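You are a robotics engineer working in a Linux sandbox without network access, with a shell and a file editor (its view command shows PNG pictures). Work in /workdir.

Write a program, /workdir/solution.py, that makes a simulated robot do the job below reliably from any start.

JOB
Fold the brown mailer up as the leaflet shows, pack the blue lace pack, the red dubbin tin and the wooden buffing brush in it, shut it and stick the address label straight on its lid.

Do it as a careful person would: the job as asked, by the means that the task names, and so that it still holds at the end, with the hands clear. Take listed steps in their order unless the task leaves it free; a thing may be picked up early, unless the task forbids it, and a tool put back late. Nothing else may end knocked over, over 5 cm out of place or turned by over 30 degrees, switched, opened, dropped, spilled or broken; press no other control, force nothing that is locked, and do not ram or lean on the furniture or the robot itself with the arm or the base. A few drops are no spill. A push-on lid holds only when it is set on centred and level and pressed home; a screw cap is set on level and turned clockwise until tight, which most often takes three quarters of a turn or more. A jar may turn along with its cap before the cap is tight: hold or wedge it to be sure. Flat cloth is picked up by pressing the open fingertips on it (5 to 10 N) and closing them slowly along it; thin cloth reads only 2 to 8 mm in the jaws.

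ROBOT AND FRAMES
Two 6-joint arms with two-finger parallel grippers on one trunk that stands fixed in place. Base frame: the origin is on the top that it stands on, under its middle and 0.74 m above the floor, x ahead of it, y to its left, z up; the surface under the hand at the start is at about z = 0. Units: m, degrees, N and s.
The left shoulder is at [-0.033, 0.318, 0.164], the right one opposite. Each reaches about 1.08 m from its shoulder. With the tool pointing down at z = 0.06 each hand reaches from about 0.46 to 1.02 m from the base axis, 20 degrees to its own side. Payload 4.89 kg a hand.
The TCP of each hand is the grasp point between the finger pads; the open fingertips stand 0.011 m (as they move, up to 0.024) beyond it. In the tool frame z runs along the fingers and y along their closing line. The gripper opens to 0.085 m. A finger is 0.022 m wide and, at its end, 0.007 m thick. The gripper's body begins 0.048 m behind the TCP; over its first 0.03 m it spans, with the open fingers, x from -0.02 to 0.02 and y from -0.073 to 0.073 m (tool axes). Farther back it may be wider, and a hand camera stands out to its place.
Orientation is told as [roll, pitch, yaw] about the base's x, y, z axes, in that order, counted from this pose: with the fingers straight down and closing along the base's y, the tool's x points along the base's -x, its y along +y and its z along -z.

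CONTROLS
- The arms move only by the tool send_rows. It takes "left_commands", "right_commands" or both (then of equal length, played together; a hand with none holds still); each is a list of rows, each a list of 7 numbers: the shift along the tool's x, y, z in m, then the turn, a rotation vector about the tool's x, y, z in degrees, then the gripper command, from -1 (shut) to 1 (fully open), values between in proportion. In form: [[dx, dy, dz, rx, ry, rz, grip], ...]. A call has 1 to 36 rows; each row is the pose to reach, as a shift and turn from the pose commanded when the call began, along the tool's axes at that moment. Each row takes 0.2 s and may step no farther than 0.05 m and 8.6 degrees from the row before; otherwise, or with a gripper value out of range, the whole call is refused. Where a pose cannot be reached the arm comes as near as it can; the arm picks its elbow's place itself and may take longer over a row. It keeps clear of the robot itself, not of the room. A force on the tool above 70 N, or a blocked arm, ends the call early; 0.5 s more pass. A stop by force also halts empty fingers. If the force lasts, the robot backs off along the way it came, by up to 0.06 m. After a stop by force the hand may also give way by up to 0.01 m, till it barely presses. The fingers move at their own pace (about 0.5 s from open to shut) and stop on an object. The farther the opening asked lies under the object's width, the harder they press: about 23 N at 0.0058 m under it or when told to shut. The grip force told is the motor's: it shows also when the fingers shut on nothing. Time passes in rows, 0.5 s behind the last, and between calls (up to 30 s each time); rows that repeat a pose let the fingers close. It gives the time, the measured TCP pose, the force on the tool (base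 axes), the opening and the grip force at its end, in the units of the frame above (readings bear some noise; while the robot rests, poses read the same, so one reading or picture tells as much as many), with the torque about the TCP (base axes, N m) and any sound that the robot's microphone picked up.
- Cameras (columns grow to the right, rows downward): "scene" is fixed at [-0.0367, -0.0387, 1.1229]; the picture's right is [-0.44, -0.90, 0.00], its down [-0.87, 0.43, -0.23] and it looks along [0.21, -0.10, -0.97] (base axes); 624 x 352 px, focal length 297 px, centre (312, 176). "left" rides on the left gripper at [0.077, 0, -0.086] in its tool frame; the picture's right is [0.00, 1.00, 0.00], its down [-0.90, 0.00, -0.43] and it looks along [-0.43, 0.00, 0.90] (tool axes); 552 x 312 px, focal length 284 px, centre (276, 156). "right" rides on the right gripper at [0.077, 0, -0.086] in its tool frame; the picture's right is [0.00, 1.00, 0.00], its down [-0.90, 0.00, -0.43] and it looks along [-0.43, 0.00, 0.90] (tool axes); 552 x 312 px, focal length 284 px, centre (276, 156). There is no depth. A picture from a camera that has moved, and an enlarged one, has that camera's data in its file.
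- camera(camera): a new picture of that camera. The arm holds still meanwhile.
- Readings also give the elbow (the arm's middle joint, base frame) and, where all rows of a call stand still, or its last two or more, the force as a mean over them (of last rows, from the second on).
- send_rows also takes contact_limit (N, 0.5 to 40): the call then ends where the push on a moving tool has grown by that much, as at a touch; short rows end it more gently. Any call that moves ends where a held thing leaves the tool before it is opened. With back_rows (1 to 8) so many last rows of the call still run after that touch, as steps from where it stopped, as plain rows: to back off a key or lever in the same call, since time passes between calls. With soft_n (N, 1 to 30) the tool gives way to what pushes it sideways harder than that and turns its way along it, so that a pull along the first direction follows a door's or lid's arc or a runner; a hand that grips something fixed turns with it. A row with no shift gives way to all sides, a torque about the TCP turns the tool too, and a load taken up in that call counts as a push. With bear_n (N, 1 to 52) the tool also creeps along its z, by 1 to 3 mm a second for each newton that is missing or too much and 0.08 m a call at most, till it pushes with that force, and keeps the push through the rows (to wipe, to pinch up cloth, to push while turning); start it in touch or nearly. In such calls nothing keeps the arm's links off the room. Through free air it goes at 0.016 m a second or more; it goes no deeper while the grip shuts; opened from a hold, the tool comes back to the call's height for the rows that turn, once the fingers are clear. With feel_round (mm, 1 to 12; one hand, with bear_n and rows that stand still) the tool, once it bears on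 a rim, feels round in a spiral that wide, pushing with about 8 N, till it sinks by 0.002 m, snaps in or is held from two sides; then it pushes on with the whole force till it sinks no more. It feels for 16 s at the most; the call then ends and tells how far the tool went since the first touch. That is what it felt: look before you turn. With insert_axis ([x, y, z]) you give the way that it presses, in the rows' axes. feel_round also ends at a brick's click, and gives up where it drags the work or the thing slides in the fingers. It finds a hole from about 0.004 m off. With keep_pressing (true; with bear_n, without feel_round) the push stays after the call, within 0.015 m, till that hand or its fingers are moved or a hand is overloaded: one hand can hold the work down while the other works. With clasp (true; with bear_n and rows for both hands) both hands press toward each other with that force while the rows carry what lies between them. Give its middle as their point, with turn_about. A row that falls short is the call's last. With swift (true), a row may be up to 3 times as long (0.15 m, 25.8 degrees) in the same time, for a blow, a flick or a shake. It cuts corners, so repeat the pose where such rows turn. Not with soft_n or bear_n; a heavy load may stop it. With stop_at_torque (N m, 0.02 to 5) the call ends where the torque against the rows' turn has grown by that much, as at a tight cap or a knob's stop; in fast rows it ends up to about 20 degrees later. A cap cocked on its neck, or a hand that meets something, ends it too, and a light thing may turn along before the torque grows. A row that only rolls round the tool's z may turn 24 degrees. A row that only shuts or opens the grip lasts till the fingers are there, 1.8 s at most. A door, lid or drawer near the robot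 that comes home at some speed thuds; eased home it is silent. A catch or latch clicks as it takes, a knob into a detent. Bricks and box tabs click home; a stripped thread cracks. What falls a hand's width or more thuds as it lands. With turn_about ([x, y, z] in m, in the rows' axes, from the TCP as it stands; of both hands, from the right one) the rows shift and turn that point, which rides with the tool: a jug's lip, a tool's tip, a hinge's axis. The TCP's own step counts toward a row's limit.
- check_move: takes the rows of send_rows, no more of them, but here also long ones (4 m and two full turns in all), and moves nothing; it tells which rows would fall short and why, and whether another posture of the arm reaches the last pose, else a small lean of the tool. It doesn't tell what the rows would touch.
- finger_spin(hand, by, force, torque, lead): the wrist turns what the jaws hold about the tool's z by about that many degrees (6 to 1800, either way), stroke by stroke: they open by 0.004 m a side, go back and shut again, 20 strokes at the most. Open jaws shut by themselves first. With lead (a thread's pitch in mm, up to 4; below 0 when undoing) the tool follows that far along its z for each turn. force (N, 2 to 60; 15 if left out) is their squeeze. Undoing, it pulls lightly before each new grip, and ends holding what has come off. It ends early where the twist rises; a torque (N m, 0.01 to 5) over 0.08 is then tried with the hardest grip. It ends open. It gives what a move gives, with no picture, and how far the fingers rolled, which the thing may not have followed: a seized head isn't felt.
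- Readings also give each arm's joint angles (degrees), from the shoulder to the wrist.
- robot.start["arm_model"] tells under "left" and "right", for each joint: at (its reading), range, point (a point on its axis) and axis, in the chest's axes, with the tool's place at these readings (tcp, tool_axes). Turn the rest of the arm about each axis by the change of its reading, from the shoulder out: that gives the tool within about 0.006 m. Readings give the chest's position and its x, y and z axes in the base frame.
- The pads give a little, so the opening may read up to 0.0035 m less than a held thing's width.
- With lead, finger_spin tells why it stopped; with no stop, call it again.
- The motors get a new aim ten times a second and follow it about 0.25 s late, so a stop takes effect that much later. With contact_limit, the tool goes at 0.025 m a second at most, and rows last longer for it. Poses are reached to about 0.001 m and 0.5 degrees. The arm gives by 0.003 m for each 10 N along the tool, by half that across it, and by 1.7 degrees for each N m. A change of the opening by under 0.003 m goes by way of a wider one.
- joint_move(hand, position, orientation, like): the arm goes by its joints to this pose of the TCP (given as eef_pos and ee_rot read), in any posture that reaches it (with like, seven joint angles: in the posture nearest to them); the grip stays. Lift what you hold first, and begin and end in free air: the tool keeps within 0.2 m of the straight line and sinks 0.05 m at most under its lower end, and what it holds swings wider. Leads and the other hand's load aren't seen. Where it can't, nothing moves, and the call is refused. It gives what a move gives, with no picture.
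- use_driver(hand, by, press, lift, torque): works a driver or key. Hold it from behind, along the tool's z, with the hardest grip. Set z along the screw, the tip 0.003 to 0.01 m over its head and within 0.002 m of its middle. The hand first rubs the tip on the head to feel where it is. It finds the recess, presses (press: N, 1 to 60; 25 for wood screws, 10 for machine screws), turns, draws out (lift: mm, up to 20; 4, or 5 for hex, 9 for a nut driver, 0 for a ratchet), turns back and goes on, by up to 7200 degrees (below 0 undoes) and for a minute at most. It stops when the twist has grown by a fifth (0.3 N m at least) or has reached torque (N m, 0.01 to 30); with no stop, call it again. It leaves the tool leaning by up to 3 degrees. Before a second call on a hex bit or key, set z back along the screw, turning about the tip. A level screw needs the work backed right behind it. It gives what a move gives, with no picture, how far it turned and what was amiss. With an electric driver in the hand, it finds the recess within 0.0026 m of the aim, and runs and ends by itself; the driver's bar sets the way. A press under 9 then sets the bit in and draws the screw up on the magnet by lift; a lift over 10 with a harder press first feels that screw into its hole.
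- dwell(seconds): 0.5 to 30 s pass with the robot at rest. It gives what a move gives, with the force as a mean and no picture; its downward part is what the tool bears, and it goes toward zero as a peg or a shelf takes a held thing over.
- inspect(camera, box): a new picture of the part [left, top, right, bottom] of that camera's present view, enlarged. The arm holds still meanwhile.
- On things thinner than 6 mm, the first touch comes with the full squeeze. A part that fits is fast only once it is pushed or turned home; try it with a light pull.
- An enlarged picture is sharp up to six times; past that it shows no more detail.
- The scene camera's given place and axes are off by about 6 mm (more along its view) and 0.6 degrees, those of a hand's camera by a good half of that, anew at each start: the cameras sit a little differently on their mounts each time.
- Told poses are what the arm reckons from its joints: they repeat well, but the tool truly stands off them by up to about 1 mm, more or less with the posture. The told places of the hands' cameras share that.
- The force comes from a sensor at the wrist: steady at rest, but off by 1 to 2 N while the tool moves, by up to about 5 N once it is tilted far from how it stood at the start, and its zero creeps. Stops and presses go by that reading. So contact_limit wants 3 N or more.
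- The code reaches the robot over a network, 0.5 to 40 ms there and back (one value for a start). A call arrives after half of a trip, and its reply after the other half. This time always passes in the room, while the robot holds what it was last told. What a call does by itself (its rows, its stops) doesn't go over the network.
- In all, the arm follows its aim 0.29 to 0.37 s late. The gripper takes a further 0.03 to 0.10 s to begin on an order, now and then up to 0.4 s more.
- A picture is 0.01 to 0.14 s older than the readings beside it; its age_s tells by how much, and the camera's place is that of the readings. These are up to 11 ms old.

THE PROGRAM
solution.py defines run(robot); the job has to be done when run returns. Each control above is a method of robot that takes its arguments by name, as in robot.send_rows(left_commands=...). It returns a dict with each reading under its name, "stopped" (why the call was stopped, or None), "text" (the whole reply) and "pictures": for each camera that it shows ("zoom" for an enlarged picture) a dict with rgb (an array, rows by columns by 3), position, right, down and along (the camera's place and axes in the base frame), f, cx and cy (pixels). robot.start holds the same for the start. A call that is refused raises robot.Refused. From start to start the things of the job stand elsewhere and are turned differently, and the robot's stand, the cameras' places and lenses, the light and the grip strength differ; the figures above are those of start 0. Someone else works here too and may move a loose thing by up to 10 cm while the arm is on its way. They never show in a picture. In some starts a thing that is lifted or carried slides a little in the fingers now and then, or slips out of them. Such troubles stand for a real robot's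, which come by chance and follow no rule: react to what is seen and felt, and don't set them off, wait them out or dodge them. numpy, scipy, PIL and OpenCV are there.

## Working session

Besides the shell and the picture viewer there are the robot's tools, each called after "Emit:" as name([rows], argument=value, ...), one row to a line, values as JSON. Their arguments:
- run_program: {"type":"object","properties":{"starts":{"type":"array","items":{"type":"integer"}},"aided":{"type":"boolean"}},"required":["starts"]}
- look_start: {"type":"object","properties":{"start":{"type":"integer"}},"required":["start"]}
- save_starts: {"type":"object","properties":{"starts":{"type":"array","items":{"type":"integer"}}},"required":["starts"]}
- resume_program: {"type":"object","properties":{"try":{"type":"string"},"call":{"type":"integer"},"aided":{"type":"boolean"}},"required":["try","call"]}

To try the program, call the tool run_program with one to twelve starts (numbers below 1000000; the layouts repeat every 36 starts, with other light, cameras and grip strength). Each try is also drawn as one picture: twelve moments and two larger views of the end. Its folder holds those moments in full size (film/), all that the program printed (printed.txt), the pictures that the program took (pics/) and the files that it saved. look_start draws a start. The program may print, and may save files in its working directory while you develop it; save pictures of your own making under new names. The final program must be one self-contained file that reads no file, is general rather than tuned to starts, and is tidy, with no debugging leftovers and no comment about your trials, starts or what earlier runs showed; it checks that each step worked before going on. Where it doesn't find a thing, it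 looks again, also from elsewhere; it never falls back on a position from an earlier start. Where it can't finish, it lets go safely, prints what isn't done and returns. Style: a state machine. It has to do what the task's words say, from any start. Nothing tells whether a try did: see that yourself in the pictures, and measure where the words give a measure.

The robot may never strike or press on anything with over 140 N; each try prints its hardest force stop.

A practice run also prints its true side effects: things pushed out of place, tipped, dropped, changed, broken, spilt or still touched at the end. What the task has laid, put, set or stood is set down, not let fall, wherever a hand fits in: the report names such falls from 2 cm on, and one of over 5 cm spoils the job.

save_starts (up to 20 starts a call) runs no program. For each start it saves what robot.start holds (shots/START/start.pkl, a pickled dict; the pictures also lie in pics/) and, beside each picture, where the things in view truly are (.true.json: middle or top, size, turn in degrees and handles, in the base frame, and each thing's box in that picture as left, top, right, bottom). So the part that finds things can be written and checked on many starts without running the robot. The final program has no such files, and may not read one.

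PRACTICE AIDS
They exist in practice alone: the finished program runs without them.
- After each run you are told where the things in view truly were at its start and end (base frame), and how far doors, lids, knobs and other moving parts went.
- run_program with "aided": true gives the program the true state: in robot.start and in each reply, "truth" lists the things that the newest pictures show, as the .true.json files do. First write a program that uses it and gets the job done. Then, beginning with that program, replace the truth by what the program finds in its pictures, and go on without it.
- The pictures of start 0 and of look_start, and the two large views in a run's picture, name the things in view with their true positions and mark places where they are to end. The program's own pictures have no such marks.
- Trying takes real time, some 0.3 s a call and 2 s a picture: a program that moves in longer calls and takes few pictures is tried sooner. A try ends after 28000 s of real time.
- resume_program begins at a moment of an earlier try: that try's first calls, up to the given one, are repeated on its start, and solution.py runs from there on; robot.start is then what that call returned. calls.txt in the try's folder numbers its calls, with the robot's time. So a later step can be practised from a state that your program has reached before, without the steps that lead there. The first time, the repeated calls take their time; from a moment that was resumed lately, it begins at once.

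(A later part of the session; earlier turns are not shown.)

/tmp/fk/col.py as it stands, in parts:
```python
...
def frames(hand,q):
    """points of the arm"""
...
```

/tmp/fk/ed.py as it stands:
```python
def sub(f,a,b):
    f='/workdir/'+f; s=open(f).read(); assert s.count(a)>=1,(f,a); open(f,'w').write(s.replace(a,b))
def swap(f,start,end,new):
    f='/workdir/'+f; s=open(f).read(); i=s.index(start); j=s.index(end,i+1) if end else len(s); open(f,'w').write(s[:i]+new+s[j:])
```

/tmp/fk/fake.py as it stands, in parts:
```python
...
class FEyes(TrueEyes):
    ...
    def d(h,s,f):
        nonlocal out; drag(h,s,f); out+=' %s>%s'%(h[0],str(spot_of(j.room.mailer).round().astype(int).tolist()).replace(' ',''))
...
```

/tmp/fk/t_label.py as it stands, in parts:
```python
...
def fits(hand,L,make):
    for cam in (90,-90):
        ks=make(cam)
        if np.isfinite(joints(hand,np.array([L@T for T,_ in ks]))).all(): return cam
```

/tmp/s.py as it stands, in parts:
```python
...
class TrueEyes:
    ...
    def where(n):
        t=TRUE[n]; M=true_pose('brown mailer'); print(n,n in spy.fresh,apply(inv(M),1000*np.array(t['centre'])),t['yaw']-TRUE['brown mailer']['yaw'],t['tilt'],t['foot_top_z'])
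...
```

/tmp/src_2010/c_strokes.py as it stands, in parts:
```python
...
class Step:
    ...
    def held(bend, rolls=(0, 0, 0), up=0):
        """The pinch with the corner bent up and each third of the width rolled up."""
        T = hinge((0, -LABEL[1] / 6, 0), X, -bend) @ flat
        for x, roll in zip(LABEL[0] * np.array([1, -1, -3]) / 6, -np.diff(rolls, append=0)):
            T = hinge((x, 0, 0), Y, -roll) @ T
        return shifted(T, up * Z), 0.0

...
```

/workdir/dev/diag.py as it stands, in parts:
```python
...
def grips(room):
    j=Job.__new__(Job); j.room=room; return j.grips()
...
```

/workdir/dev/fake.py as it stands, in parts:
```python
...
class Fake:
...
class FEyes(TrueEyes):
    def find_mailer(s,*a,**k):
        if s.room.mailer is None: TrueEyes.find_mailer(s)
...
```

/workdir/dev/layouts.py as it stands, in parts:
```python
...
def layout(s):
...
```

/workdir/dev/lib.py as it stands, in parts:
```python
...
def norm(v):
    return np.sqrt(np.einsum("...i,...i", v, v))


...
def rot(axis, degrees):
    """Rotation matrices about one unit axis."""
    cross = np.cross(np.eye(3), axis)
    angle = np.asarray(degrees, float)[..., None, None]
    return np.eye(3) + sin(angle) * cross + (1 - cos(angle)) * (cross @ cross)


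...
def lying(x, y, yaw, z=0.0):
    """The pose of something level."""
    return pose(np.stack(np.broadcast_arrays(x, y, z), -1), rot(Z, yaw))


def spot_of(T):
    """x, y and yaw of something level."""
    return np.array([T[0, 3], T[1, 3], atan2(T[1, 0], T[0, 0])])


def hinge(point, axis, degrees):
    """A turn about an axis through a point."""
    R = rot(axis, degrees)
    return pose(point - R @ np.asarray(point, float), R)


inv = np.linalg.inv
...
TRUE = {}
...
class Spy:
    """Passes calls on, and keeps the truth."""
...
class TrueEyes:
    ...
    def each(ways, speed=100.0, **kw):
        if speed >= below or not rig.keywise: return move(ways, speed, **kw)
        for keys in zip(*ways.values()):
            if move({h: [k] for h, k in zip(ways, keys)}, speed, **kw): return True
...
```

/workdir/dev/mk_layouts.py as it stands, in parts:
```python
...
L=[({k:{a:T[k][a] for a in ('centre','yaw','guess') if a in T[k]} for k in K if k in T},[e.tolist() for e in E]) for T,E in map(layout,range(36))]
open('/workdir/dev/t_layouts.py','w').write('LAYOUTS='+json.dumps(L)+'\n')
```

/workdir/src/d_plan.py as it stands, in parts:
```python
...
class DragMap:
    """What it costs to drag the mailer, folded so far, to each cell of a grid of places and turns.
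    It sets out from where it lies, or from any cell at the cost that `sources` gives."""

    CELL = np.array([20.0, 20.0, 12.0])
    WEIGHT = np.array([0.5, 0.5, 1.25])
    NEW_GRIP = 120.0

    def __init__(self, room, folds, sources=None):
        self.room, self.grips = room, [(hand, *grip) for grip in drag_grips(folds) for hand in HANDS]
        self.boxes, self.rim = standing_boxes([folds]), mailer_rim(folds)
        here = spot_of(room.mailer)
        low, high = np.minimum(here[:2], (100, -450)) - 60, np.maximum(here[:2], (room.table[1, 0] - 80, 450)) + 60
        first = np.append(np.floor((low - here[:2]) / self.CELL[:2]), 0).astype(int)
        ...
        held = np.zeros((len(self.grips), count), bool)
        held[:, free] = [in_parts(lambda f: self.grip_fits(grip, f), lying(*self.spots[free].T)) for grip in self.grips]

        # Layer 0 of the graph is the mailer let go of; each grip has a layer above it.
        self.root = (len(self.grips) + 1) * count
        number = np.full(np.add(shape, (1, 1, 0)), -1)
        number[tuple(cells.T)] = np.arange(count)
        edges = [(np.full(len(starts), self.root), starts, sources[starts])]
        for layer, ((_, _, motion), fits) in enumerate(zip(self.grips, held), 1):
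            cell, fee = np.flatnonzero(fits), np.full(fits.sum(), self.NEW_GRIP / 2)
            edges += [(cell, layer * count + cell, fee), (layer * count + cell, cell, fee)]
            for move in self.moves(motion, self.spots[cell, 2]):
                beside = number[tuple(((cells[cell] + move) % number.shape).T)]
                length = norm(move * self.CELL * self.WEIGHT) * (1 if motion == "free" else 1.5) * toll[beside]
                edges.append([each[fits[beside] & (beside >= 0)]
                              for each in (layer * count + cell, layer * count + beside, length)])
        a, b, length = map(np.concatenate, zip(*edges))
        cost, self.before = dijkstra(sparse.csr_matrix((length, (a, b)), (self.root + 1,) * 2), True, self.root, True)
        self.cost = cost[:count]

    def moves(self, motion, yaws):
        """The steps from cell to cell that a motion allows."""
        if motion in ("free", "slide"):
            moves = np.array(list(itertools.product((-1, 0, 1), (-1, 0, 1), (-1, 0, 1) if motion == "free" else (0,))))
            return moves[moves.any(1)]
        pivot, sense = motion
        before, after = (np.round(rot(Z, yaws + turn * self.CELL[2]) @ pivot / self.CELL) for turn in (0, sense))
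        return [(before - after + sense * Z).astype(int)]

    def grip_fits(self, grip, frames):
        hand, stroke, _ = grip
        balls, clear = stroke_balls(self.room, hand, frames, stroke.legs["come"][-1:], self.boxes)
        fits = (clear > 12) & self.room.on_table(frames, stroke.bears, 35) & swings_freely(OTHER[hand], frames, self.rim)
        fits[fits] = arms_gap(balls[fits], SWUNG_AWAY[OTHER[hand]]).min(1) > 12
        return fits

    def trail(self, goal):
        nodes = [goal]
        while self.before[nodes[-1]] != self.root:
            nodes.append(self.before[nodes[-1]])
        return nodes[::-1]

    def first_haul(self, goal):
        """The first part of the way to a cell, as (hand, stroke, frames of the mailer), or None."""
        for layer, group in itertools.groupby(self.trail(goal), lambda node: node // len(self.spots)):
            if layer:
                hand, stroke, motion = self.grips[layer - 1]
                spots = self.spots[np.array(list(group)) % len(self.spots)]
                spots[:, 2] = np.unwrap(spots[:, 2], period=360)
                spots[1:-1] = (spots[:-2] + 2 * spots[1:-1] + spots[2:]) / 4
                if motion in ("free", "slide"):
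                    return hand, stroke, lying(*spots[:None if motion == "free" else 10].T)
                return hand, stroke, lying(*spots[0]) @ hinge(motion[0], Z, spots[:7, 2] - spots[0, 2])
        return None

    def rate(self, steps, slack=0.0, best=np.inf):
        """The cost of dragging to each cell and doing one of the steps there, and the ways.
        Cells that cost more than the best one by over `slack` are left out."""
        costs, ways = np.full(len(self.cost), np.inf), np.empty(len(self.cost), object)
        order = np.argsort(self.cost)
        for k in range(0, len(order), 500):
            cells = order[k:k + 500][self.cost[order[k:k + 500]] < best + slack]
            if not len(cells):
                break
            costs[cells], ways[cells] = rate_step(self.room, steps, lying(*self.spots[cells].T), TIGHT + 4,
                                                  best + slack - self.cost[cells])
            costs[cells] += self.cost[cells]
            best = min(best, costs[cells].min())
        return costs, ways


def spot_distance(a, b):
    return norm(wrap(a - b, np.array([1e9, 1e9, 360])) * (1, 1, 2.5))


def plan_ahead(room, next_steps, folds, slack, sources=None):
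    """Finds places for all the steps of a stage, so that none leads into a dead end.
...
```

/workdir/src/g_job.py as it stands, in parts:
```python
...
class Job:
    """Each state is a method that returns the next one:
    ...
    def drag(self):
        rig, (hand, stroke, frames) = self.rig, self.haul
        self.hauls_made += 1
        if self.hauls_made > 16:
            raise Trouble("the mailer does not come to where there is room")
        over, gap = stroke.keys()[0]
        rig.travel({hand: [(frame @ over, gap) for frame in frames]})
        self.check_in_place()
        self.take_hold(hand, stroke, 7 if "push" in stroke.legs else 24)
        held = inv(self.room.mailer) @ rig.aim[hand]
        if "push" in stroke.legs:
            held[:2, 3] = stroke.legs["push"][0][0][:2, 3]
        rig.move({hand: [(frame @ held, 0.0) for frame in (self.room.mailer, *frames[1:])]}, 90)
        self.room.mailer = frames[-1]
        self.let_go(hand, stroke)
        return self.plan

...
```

```bash
cd /workdir; cat dev/aid.py dev/t_rec.py dev/fake.py dev/t_full.py dev/build.sh dev/drags.py dev/fail.py dev/ed.py; head -c 1500 dev/t_layouts.py
```

```text
# ---- development only
import time
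np.set_printoptions(precision=1, suppress=True, linewidth=200)
TRUE = {}
SHORT = lambda n: ''.join(w[0] for w in n.split())


class Spy:
    """Passes calls on, and keeps the truth."""
    def __init__(self, robot):
        self.robot, self.start, self.Refused, self.calls, self.log = robot, robot.start, robot.Refused, 0, None
        self.note(robot.start)

    def note(self, r):
        self.fresh = {t['name'].replace('brown mailer ', ''): t for t in (r.get('truth') or [])}
        TRUE.update(self.fresh)
        return r

    def __getattr__(self, name):
        def call(**kw):
            r = self.note(getattr(self.robot, name)(**kw)); self.calls += 1
            if self.log and name == 'send_rows': self.log(r, [h for h in HANDS if h + '_commands' in kw])
            return r
        return call


def true_pose(name, z=0):
    t = TRUE[name]
    return lying(t['centre'][0] * 1000, t['centre'][1] * 1000, t['yaw'], z)


def fill_room(room):
    if 'label feeder' in TRUE:
        room.blocks['feeder'] = Box(true_pose('label feeder'), (-60, -52, 0), (60, 59, 75))
        room.blocks['label'] = Box(true_pose('label feeder'), (-50, -83, 68), (50, 9, 76))
    if 'mailer leaflet' in TRUE:
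        room.blocks['leaflet'] = Box(true_pose('mailer leaflet') @ pose((0, -96, 0), rot(X, -25)), (-210, 0, -80), (210, 170, 297))
    room.label = TrueEyes.find_label(None)
    for n in NAMES:
        if n not in room.folds: room.goods[n] = TrueEyes.find_goods(None, n)
    if 'goods board' in TRUE:
        room.blocks['board'] = Box(true_pose('goods board'), (-70, -135, 0), (70, 135, 29))


class TrueEyes:
    def __init__(self, rig, room):
        self.rig, self.room = rig, room
        fill_room(room)

    def find_mailer(self, *a, **k):
        self.room.mailer = true_pose('brown mailer')

    def find_goods(self, n, hand=None):
        full = NAMES[n]
        if full in TRUE: return true_pose(full, 9) @ lying(0, 0, 90)
        return true_pose('goods board', 9) @ lying(0, 90 * (list(NAMES).index(n) - 1), 90)

    def find_label(self, hand=None):
        return true_pose('label feeder', 75.3) @ pose((0, -36.3, 0))


NAMES = {'lace pack': 'blue lace pack', 'dubbin tin': 'red dubbin tin', 'buffing brush': 'wooden buffing brush'}


def watch(job, spy):
    last = {}
    def log(r, hands, tag=''):
        old, job.rig.reading = job.rig.reading, r
        M = job.room.mailer
        import sys
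        f = sys._getframe(); names = []
        while f: names.append(f.f_code.co_name); f = f.f_back
        if 'travel' in names: hands = []
        s = ' STOP' if r['stopped'] else ''
        if len(hands) == 1 and norm(job.rig.force(OTHER[hands[0]]) - last.get('F', 0)) > 4:
            last['F'] = job.rig.force(OTHER[hands[0]]); s += ' oF%s' % str((last['F'] @ M[:3, :3]).round().astype(int).tolist()).replace(' ', '')
        for h in hands:
            tip = apply(inv(M) @ job.rig.at(h), (0, 0, finger_length(job.rig.opening(h))))
            s += ' %s%s F%s g%.0f' % (h[0], str(tip.round().astype(int).tolist()).replace(' ', ''), str((job.rig.force(h) @ M[:3, :3]).round().astype(int).tolist()).replace(' ', ''), job.rig.opening(h))
        for n, t in sorted(spy.fresh.items()):
            if 'now' in t and abs(t['now'] - last.get(n, 0)) > 1.5:
                s += ' %s=%.0f' % (SHORT(n), t['now']); last[n] = t['now']
        if 'brown mailer' in spy.fresh:
            e = np.append(spot_of(inv(M) @ true_pose('brown mailer')), TRUE['brown mailer']['tilt'])
            if np.abs(e - last.get('M', 0)).max() > 1.2: s += ' dM%s' % str(e.round().astype(int).tolist()).replace(' ', ''); last['M'] = e
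        if 0: s += ' Z ' + ' '.join('%s%.0f' % (SHORT(n), 1000 * t['centre'][2]) for n, t in spy.fresh.items() if n in PANELS and 'ear' not in n)
        for k in r:
            if 'sound' in k or 'hear' in k: s += ' SOUND %s %s' % (k, r[k])
        if s: print('#%d t%.0f%s' % (spy.calls, r['clock'], s))
        job.rig.reading = old
    spy.log = log


def keywise(rig, below=61):
    """Plays slow moves key by key, so that each is logged."""
    move = rig.move
    def each(ways, speed=100.0, **kw):
        if speed >= below or not rig.keywise: return move(ways, speed, **kw)
        for keys in zip(*ways.values()):
            if move({h: [k] for h, k in zip(ways, keys)}, speed, **kw): return True
    rig.move, rig.keywise = each, True
import pickle, copy, traceback, sys
def disc(x, y, r, z=0):
    return np.array([(x, y, z)] + [(x + k * r * cos(a), y + k * r * sin(a), z) for a in range(0, 360, 45) for k in (0.5, 1)])
class Eyes(Looker, TrueEyes):
    def __init__(s, rig, room):
        Looker.__init__(s, rig, room) if 'pictures' in rig.reading and 'left' in rig.reading['pictures'] and 'right' in rig.reading['pictures'] else None
        s.rig, s.room, s.log = rig, room, []
        def miss(L): return np.mean([norm(np.subtract(L[0][k]['centre'][:2], TRUE[k]['centre'][:2])) for k in L[0] if k in TRUE])
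        T, (room.table, room.walls) = LAYOUTS[FORCE] if FORCE is not None else min(LAYOUTS, key=miss)
        room.table, room.walls = np.array(room.table), np.array(room.walls)
        for k in T: TRUE.setdefault(k, T[k])
        fill_room(room)
        for cam, p in rig.reading.get('pictures', {}).items(): s.note(cam, p, 'start')
    def note(s, cam, p, tag):
        s.log.append(dict(call=s.rig.robot.calls, cam=cam, tag=tag, pic={k: v for k, v in p.items() if k != 'rgb'}, at={h: s.rig.at(h) for h in HANDS},
                          gap={h: s.rig.opening(h) for h in HANDS}, true=dict(TRUE), fresh=list(s.rig.robot.fresh), prior=s.room.mailer, folds=dict(s.room.folds)))
    def snap(s, cams, tag=None):
        tag = tag or '/'.join(f.name for f in traceback.extract_stack()[-6:-1])
        s.seen = set()
        for cam in cams:
            s.note(cam, s.rig.robot.camera(camera=cam)['pictures'][cam], tag); s.seen |= set(s.rig.robot.fresh)
        pickle.dump(s.log, open('log.pkl', 'wb'))
        if 'address label' in s.seen and 'guess' in TRUE['label feeder']:
            T = true_pose('address label') @ pose((0, 36.3, 0)); TRUE['label feeder'] = dict(centre=T[:3, 3] / 1000, yaw=spot_of(T)[2])
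        fill_room(s.room)
    def see(s, points, d, tag, **k):
        h = s.go_and_see(points, d, **k)
        if h: s.snap([h], tag); return s.rig.at(h) @ s.mounts[h]
        print('no view', tag, points[0]); return np.eye(4)
    def survey(s):
        s.room.headroom = 280
        for hand, k in (('left', 1), ('right', -1)):
            ts = [(120, 200), (400, 250), (330, 680), (50, 800), (-200, 280)]
            for x, y in ts:
                if s.room.wall_distance(np.array([x, k * y])) > 50: s.see(disc(x, k * y, 150), 520, 'survey', hands=[hand])
        s.room.headroom = 0; s.snap(['scene'], 'survey')
        TrueEyes.find_mailer(s)
        for hand in HANDS:
            seen = []
            for d in (380, 260, 320): seen.append(s.see(apply(s.room.mailer, disc(0, 60, 170)), d, 'calib', hands=[hand], unlike=seen))
    def find_mailer(s):
        if getattr(s, 'when', 0) == s.rig.reading['clock']: return
        s.snap([h for h in HANDS if norm(s.rig.aim[h][:3, 3] - s.room.mailer[:3, 3]) < 420] + ['scene'] * ('check_in_place' not in traceback.extract_stack()[-2].name))
        if 'brown mailer' not in s.seen: s.see(apply(s.room.mailer, disc(0, 0, 100, 30)), 350, 'over')
        s.when = s.rig.reading['clock']; old = s.room.mailer; TrueEyes.find_mailer(s)
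        e = spot_of(inv(old) @ s.room.mailer)
        if np.abs(e).max() > 4: print('  off', e.round(), traceback.extract_stack()[-3].name, end='')
    def find_goods(s, name, hand=None):
        p = TrueEyes.find_goods(s, name)
        s.snap([hand]) if hand else s.see(disc(*p[:2, 3], 60, 20), 300, 'goods')
        q = TrueEyes.find_goods(s, name)
        if norm(p[:3, 3] - q[:3, 3]) > 3: print('  goods off', spot_of(inv(p) @ q).round(), end='')
        return q
    def find_label(s, hand=None):
        p = TrueEyes.find_label(s)
        s.snap([hand]) if hand else s.see(disc(*p[:2, 3], 55, 75), 220, 'label')
        q = TrueEyes.find_label(s)
        if norm(p[:3, 3] - q[:3, 3]) > 3: print('  label off', spot_of(inv(p) @ q).round(), end='')
        return q
    def verify(s, step):
        s.find_mailer(); out = ''; last = s.__dict__.setdefault('last', {})
        for n, t in sorted(TRUE.items()):
            if 'now' in t and abs(t['now'] - last.get(n, 0)) > 4: out += ' %s=%.0f' % (SHORT(n), t['now']); last[n] = t['now']
        for n in [NAMES[x] for x in step.result if x in NAMES] + ['address label'] * (step.name in ('label', 'smooth')):
            if n in TRUE: out += ' %s t%s' % (spot_of(inv(true_pose('brown mailer')) @ true_pose(n)).round(), TRUE[n].get('tilt'))
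        print(' #%d t%.0f %s @%s%s' % (s.rig.robot.calls, s.rig.reading['clock'], step.name, spot_of(s.room.mailer).round().astype(int), out))
        bad = [n for n, v in s.room.folds.items() if n in s.seen and n in PANELS and abs(TRUE[n]['now'] - v) > 33]
        if bad: raise Trouble('BAD %s' % bad)
    def final(s):
        s.see(apply(s.room.mailer, disc(0, 0, 80, 79)), 260, 'end')
class Job(Job):
    def recover(j, e):
        print('\nFAIL #%d' % j.robot.calls, e, '/'.join(f.name for f in traceback.extract_tb(e.__traceback__)[1:])); j.eyes.snap(['scene', 'left', 'right'], 'fail')
        return super().recover(e)
FORCE = None
import sys,pickle,time
import lib
from lib import *
from layouts import layout
class Fake:
    Refused=ValueError
    def __init__(s,n): s.start=pickle.load(open('/workdir/shots/%d/start.pkl'%n,'rb')); s.t=0
class FRig(Rig):
    def at(s,h): return s.aim[h] if hasattr(s,'aim') else Rig.at(s,h)
    def send(s,rows,**o):
        s.robot.t+=0.5+0.2*max(map(len,rows.values()))
        for h,k in rows.items():
            if k: s.aim[h],s.gap[h]=k[-1]
    def travel(s,*a,**k): s.last=a; Rig.travel(s,*a,**k)
    def dwell(s,t): s.robot.t+=t
    heard=property(lambda s:'click',lambda s,v:0)
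    def press(s,h,on,f): s.move({h:[on]})
    def force(s,h): s.f=getattr(s,'f',0)+2; return -s.f*s.room.mailer[:3,1]
class FEyes(TrueEyes):
    def find_mailer(s,*a,**k):
        if s.room.mailer is None: TrueEyes.find_mailer(s)
    survey=verify=final=lambda *a:0
lib.Rig,lib.Eyes=FRig,FEyes
def one(n):
    T,edge=layout(n); TRUE.clear(); TRUE.update(T); R=Fake(n); j=Job(R); j.room.table,j.room.walls=edge; out='%d:'%n; t0=time.time()
    state=j.survey
    while state:
        name=state.__name__
        if name=='drag': out+=' %s%s%s'%(j.haul[0][0],'@' if 'push' in j.haul[1].legs else '_' if 'on' in j.haul[1].legs else '>',str(spot_of(j.haul[2][-1]).round().astype(int).tolist()).replace(' ','')[1:-1])
        if state in j.steps.values(): out+=' %s%s%d'%(name[:2].upper(),j.way.hand[0],rate_step(j.room,[j.way.step],j.room.mailer[None],TIGHT)[0][0])
        try: state=state()
        except Trouble as e:
            import traceback
            out+=' FAIL %s %s'%(e,'/'.join(f.name for f in traceback.extract_tb(e.__traceback__)[1:5]))
            pickle.dump((j.room,j.rig.aim,j.rig.gap,getattr(j.rig,'last',None)),open('/tmp/fail%d.pkl'%n,'wb')); break
    return out+' sim %.0f cpu %.0f'%(R.t,time.time()-t0)
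if __name__=='__main__':
    from multiprocessing import Pool
    for o in Pool(2).imap(one,[int(a) for a in sys.argv[1:]] or range(36)): print(o,flush=True)
def run(robot):
    Job(Spy(robot)).run()
#!/bin/bash
# build.sh            -> clean solution.py ; build.sh - < test.py -> with dev aids and the test's run()
cd /workdir; cat src/*.py dev/aid.py > dev/lib.py
if [ $# -eq 0 ]; then cat src/*.py > solution.py; else cat dev/lib.py "$@" > solution.py; fi
import pickle,glob,sys
from lib import *
def tp(e):
    t=e['true']['brown mailer']; return lying(t['centre'][0]*1000,t['centre'][1]*1000,t['yaw'])
for f in sorted(glob.glob('/workdir/runs/%s*/log.pkl'%sys.argv[1])):
    L=pickle.load(open(f,'rb')); a=None
    for i,e in enumerate(L):
        if 'drag/check' in e['tag']: a=e
        elif a is not None and 'plan/find' in e['tag'] and (i+1==len(L) or L[i+1]['tag'] not in(e['tag'],'over')) or (a is not None and e['tag']=='over'):
            h=max(HANDS,key=lambda h:np.abs(a['at'][h]-e['at'][h]).max())
            def loc(M,e):
                T=inv(M)@e['at'][h]; tip=apply(T,(0,0,finger_length(e['gap'][h]))); return np.array([tip[0],tip[1],atan2(T[1,0],T[0,0])])
            M0,M1=tp(a),tp(e); s=loc(M0,a); d=loc(M1,e)-s; d[2]=wrap(d[2]); m=loc(M0,e)-s; m[2]=wrap(m[2])
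            if abs(s[1]+68)>3 and 'lid' not in e['folds']: print(f.split('/')[3][9:],h[0],len(e['folds']),'grip',s.round().astype(int),'move',m.round().astype(int),'slip',d.round().astype(int),'from',spot_of(M0).round().astype(int))
            a=None
import sys,pickle
from lib import *
for r in sys.argv[1:]:
    L=pickle.load(open('/workdir/runs/%s/log.pkl'%r,'rb'))
    print(r)
    last=None
    for e in L[-8:]:
        k=str([e['at'][h][:3,3].round() for h in HANDS])
        if k==last: continue
        last=k
        print(' ',e['call'],e['cam'],e['tag'][-30:])
        for h in HANDS:
            q=joints(h,e['at'][h],20); b=arm_shape(h,q,e['gap'][h])[1]
            print('    ',h,e['at'][h][:3,3].round(),q.round(),'g%.0f'%e['gap'][h],'lo',(b-ARM_RADII[:,None]).min(0).round(),'hi',(b+ARM_RADII[:,None]).max(0).round())
def sub(f,a,b):
    f='/workdir/'+f; s=open(f).read(); assert s.count(a)>=1,(f,a); open(f,'w').write(s.replace(a,b))
def swap(f,start,end,new):
    f='/workdir/'+f; s=open(f).read(); i=s.index(start); j=s.index(end,i+1) if end else len(s); open(f,'w').write(s[:i]+new+s[j:])
LAYOUTS=[[{"brown mailer": {"centre": [0.133, -0.193, 0.002], "yaw": -74.0}, "label feeder": {"centre": [0.158, 0.163, 0.038], "yaw": -111.0}, "goods board": {"centre": [0.379, -0.535, 0.005], "yaw": -61.0}, "mailer leaflet": {"centre": [0.588, -0.175, 0.133], "yaw": -88.0}, "blue lace pack": {"centre": [0.301, -0.579, 0.018], "yaw": -65.0}, "red dubbin tin": {"centre": [0.382, -0.539, 0.018], "yaw": -69.0}, "wooden buffing brush": {"centre": [0.458, -0.491, 0.019], "yaw": -58.0}}, [[[-100.0, -920.0], [670.0, 900.0]], [[-1250.0, -945.0], [695.0, 925.0]]]], [{"brown mailer": {"centre": [0.246, 0.246, 0.002], "yaw": 89.0}, "label feeder": {"centre": [0.184, -0.106, 0.038], "yaw": 124.0},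 "goods board": {"centre": [0.188, 0.709, 0.005], "yaw": -106.0}, "mailer leaflet": {"centre": [-0.275, 0.3, 0], "yaw": 90, "guess": 1}, "blue lace pack": {"centre": [0.102, 0.734, 0.018], "yaw": -110.0}, "red dubbin tin": {"centre": [0.187, 0.704, 0.018], "yaw": -114.0}, "wooden buffing brush": {"centre": [0.275, 0.684, 0.019], "yaw": -103.0}}, [[[-415.0, -900.0], [395.0, 950.0]], [[-440.0, -925.0], [4200.0, 975.0]]]], [{"brown mailer": {"centre": [0.262, 0.283, 0.002], "yaw": 99.0}, "label feeder": {"centre": [0.154, -0.109, 0.038], "yaw": 98.0}, "goods board": {"centre": [0.102, 0.713, 0.005], "yaw": -74.0}, "mailer leaflet": {"centre": [-0.25, 0.3, 0], "yaw": 90, "guess": 1}, "blue lace pack": {"centre": [0.015, 0.688, 0.018], "yaw": -78.0}, "red dubbin tin": {"centre": [0.103, 0.708, 0.018]
```

```bash
cd /workdir; dev/build.sh; cd dev; OMP_NUM_THREADS=1 timeout 500 python fake.py 10 6
```

```text
10: r@64,-217,-98 l_44,-317,-98 r@69,-228,-26 l@39,-244,-38 r_59,-224,-38 l@26,-233,-50 l_-14,-353,-50 r@-19,-321,-26 r_81,-261,-26 l@52,-276,-38 r_52,-236,-38 l@19,-245,-50 r_19,-345,-50 r@7,-298,-14 l_7,-318,-14 r@-2,-260,10 r_138,-260,10 FAIL the mailer does not come to where there is room drag sim 201 cpu 112
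6: r_209,-280,131 r@308,-293,95 r@285,-320,83 r_285,-220,83 FRr59 r>365,-200,83 LIr184 r>345,-160,95 BAr50 l>385,260,-97 SIl192 FAIL there is no room for the hands plan/plan_step sim 223 cpu 74
```

```bash
cd /workdir/dev; cat > /tmp/e.py <<'E'
import sys; sys.path.insert(0,'/workdir/dev')
from ed import *
swap('src/d_plan.py','        for layer, ((_, _, motion), fits) in enumerate(zip(self.grips, held), 1):','    def grip_fits','''        for layer, ((_, _, motion), fits) in enumerate(zip(self.grips, held), 1):
            cell = np.flatnonzero(fits)
            sure = ndimage.uniform_filter(1.0 * fits.reshape(shape), 3, mode=("nearest", "nearest", "wrap")).ravel()
            fee = self.NEW_GRIP * (1 + 2 * (1 - sure) * (sources > 1))
            edges += [(cell, layer * count + cell, fee[cell]), (layer * count + cell, cell, np.ones(len(cell)))]
            swept = np.zeros(len(cell))
            for move in self.moves(motion, self.spots[cell, 2]):
                beside = number[tuple(np.clip(cells[cell] + move, -1, shape).T[:2]) + ((cells[cell] + move)[:, 2] % shape[2],)]
                unit = np.where(fits[beside] & (beside >= 0), toll[beside], np.inf)
                if motion in ("free", "slide"):
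                    origin, length = layer * count + cell, norm(move * self.CELL * self.WEIGHT) * unit
                else:
                    swept = swept + 2 * self.CELL[2] * unit
                    origin, length = cell, fee[cell] + swept
                edges.append([each[np.isfinite(length)] for each in (origin, layer * count + beside, length)])
        a, b, length = map(np.concatenate, zip(*edges))
        cost, self.before = dijkstra(sparse.csr_matrix((length, (a, b)), (self.root + 1,) * 2), True, self.root, True)
        self.cost = cost[:count]

    def moves(self, motion, yaws):
        """The steps to a neighbouring cell that a motion allows, or all the cells that a push goes through."""
        if motion in ("free", "slide"):
            moves = np.array(list(itertools.product((-1, 0, 1), (-1, 0, 1), (-1, 0, 1) if motion == "free" else (0,))))
            return moves[moves.any(1)]
        pivot, sense = motion
        return [np.round((rot(Z, yaws) - rot(Z, yaws + turn * self.CELL[2])) @ pivot / self.CELL + turn * Z).astype(int)
                for turn in sense * np.arange(1, 7)]

''')
swap('src/d_plan.py','    def first_haul','    def rate(self','''    def first_haul(self, goal):
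        """The first part of the way to a cell, as (hand, stroke, frames of the mailer), or None."""
        layers, cells = np.divmod(self.trail(goal), len(self.spots))
        if not layers.any():
            return None
        hand, stroke, motion = self.grips[layers[1] - 1]
        spots = self.spots[cells[:1 + layers[1:].argmin()]]
        spots[:, 2] = np.unwrap(spots[:, 2], period=360)
        if motion in ("free", "slide"):
            spots[2:-1] = (spots[1:-2] + 2 * spots[2:-1] + spots[3:]) / 4
            return hand, stroke, lying(*spots[1:None if motion == "free" else 12].T)
        return hand, stroke, lying(*spots[0]) @ hinge(motion[0], Z, np.linspace(0, spots[1, 2] - spots[0, 2], 7))

''')
E
python /tmp/e.py; ./build.sh; cat > d4.py <<'E'
import sys
from fake import *
n=int(sys.argv[1])
T,edge=layout(n); TRUE.update(T); R=Fake(n); j=Job(R); j.room.table,j.room.walls=edge; j.eyes.find_mailer(); room=j.room
t=time.time(); found=plan_ahead(room,folding_steps,{},300); print(spot_of(room.mailer),[f[1] for f in found[1]],time.time()-t)
t=time.time(); d=DragMap(room,{}); print('map',time.time()-t,len(d.spots)); g=spot_distance(d.spots,found[1][0][1]).argmin(); last=0
for node in d.trail(g):
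    l,c=divmod(node,len(d.spots))
    if l==0 and last: h,s,m=d.grips[last-1]; print(h,s.bears[0],m if isinstance(m,str) else 'push',d.spots[c],d.cost[c])
    last=l
E
OMP_NUM_THREADS=1 python d4.py 10 & OMP_NUM_THREADS=1 timeout 500 python fake.py 10; wait
```

```text
[ 130. -205. -122.] [array([  30., -165.,  -62.]), array([ 330., -205.,   82.]), array([330., -85.,  82.]), array([390., 215.,  82.]), array([ 330., -225.,   94.]), array([530., 295., -74.])] 47.05284309387207
map 14.41710376739502 49920
right [-225.    54.5    0. ] push [  70. -225.  -98.] 213.08173879253926
left [ 88. 280.   0.] push [  90. -185.  -62.] 497.1454913660285
right [  0. 235.   0.] slide [  30. -165.  -62.] 714.6804921521357
10: r@64,-217,-98 r_64,-317,-98 r@89,-228,-26 l@59,-244,-38 l@26,-253,-50 r_46,-313,-50 r@34,-266,-14 l_134,-266,-14 l@78,-303,-38 r_158,-203,-38 l@92,-214,-62 r_52,-254,-62 r@67,-261,-74 r@73,-246,-62 r_33,-166,-62 FRr507 r>313,-206,82 LIr202 r_333,-86,82 BAr50 r_333,114,82 r_393,214,82 SIl592 r>333,74,94 r_313,-126,94 r_333,-226,94 SIl504 r_313,-26,94 l@282,-46,70 r>522,294,-74 SIl218 PAr155 PAr0 PAr96 WIl0 r>262,-126,58 WIl0 SHr0 LAl110 SMl0 sim 776 cpu 212
```

View /workdir/shots/10/pics/000_scene.png

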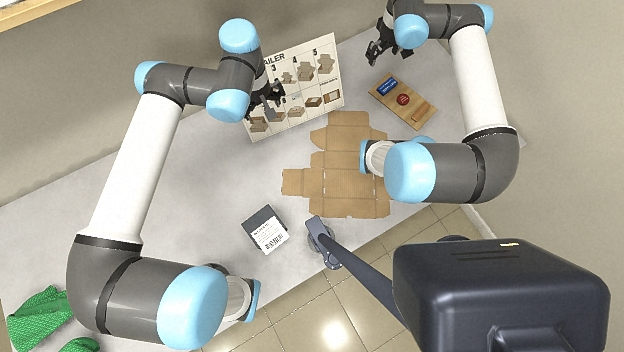

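```bash
cd /workdir/dev; cat > /tmp/e.py <<'E'
import sys; sys.path.insert(0,'/workdir/dev')
from ed import *
sub('src/d_plan.py','(1 + 2 * (1 - sure) * (sources > 1))','(1 + 4 * (1 - sure) * (sources > 1))')
sub('src/d_plan.py','''                beside = number[tuple(np.clip(cells[cell] + move, -1, shape).T[:2]) + ((cells[cell] + move)[:, 2] % shape[2],)]
''','''                x, y, yaw = (cells[cell] + move).T
                beside = number[np.clip(x, -1, shape[0]), np.clip(y, -1, shape[1]), yaw % shape[2]]
''')
sub('src/g_job.py','''            held[:2, 3] = stroke.legs["push"][0][0][:2, 3]
''','''            held[:2, 3], self.itinerary = stroke.legs["push"][0][0][:2, 3], []
''')
E
python /tmp/e.py; ./build.sh; mkdir -p /tmp/snap; cp *.py /tmp/snap/; cd /tmp/snap; (OMP_NUM_THREADS=1 nohup python fake.py 10 6 0 2 3 5 7 8 11 12 13 14 15 16 17 18 20 21 22 24 25 26 27 28 29 30 31 32 33 34 35 1 4 9 19 23 > /tmp/survey.txt 2>&1 &) ; sleep 560; cat /tmp/survey.txt
```

```text
10: r@64,-217,-98 r_24,-177,-98 l@37,-240,-146 l_57,-160,-146 r@124,-180,-170 r_64,-120,-170 r@151,-265,130 l_171,-165,130 FRl315 r>331,-205,82 LIr185 r_331,-85,82 BAr50 r_331,115,82 r_391,315,82 SIl592 r>331,55,94 r_311,-145,94 r_331,-225,94 SIl498 r_311,-25,94 l@280,-46,70 r>480,234,-86 SIl192 PAr0 PAr49 PAr96 WIl0 r>260,-126,58 WIl0 SHr0 LAl110 SMl0 sim 697 cpu 320
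6: r_209,-280,131 r@308,-293,95 r@285,-320,83 r_285,-240,83 FRr78 r_345,-200,83 LIr209 r_405,-20,83 r_385,80,83 BAl50 r_405,220,83 SIl592 r_405,20,83 r_385,-180,83 r_365,-300,83 SIl460 r_365,-100,83 r_365,100,83 r>525,320,-73 SIl192 PAr0 PAr0 PAr0 WIl0 r>365,320,-85 WIr0 r>405,340,-61 SHl0 FAIL there is no room for the hands plan/plan_step sim 555 cpu 553
0: r_33,-173,-74 FRr544 r>333,-133,94 LIr199 r>353,-73,82 BAr50 r_353,127,82 r_393,207,82 SIl592 r>393,187,-98 SIr191 l_413,207,-98 SIl192 r>413,207,-74 PAr96 PAr0 PAr0 WIl0 r>313,87,58 WIl0 SHr0 LAl185 SMl0 sim 563 cpu 121
2: r_302,223,99 FRl51 r>282,83,-57 LIl24 BAl50 SIr203 l>322,83,-117 SIl192 PAl0 PAl0 PAl0 r>342,143,-81 WIl0 WIr0 SHl40 LAl64 SMl0 sim 470 cpu 70
3: r_274,290,104 FRl369 r>294,190,-28 LIl320 l>274,170,-52 BAl205 SIr339 l>294,170,-124 SIl197 PAl5 PAl5 PAl5 l>294,190,-100 WIl0 r>294,190,-40 WIr0 SHl40 LAl64 SMl0 sim 464 cpu 43
```

```bash
cd /workdir/dev; cat > /tmp/e.py <<'E'
import sys; sys.path.insert(0,'/workdir/dev')
from ed import *
sub('src/d_plan.py','''                if motion in ("free", "slide"):
                    origin, length = layer * count + cell, norm(move * self.CELL * self.WEIGHT) * unit
''','''                if motion in ("free", "slide"):
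                    origin, length = layer * count + cell, norm(move * self.CELL * self.WEIGHT[motion]) * unit
''')
sub('src/d_plan.py','WEIGHT = np.array([0.5, 0.5, 1.25])','WEIGHT = {"free": (0.5, 0.5, 1.25), "slide": 1.0}')
E
python /tmp/e.py; cat > t_push.py <<'E'
class Eyes(Eyes):
    def survey(s): TrueEyes.find_mailer(s)
class Job(Job):
    def drag(j):
        M0=j.room.mailer; h,stroke,frames=j.haul; r=super().drag(); j.eyes.find_mailer()
        D=inv(M0)@j.room.mailer; P=inv(M0)@frames[-1]
        piv=lambda D: np.linalg.solve(np.eye(2)-D[:2,:2],D[:2,3]).round()
        if 'push' in stroke.legs: print('PUSH',h,stroke.bears[0,:2],'plan',spot_of(P)[2].round(),piv(P),'got',spot_of(D)[2].round(),piv(D),'from',spot_of(M0).round())
        else: print('slide',spot_of(P).round(),spot_of(D).round())
        return r
    def verify(j):
        super().verify()
def run(robot):
    Job(Spy(robot)).run()
E
./build.sh dev/t_layouts.py dev/t_rec.py dev/t_push.py; cat /tmp/survey.txt | tail -n +6; (sleep 120; ps aux --sort=-%cpu | head -8 > /tmp/ps.txt) > /dev/null 2>&1 &
```

```text
(no output)
```

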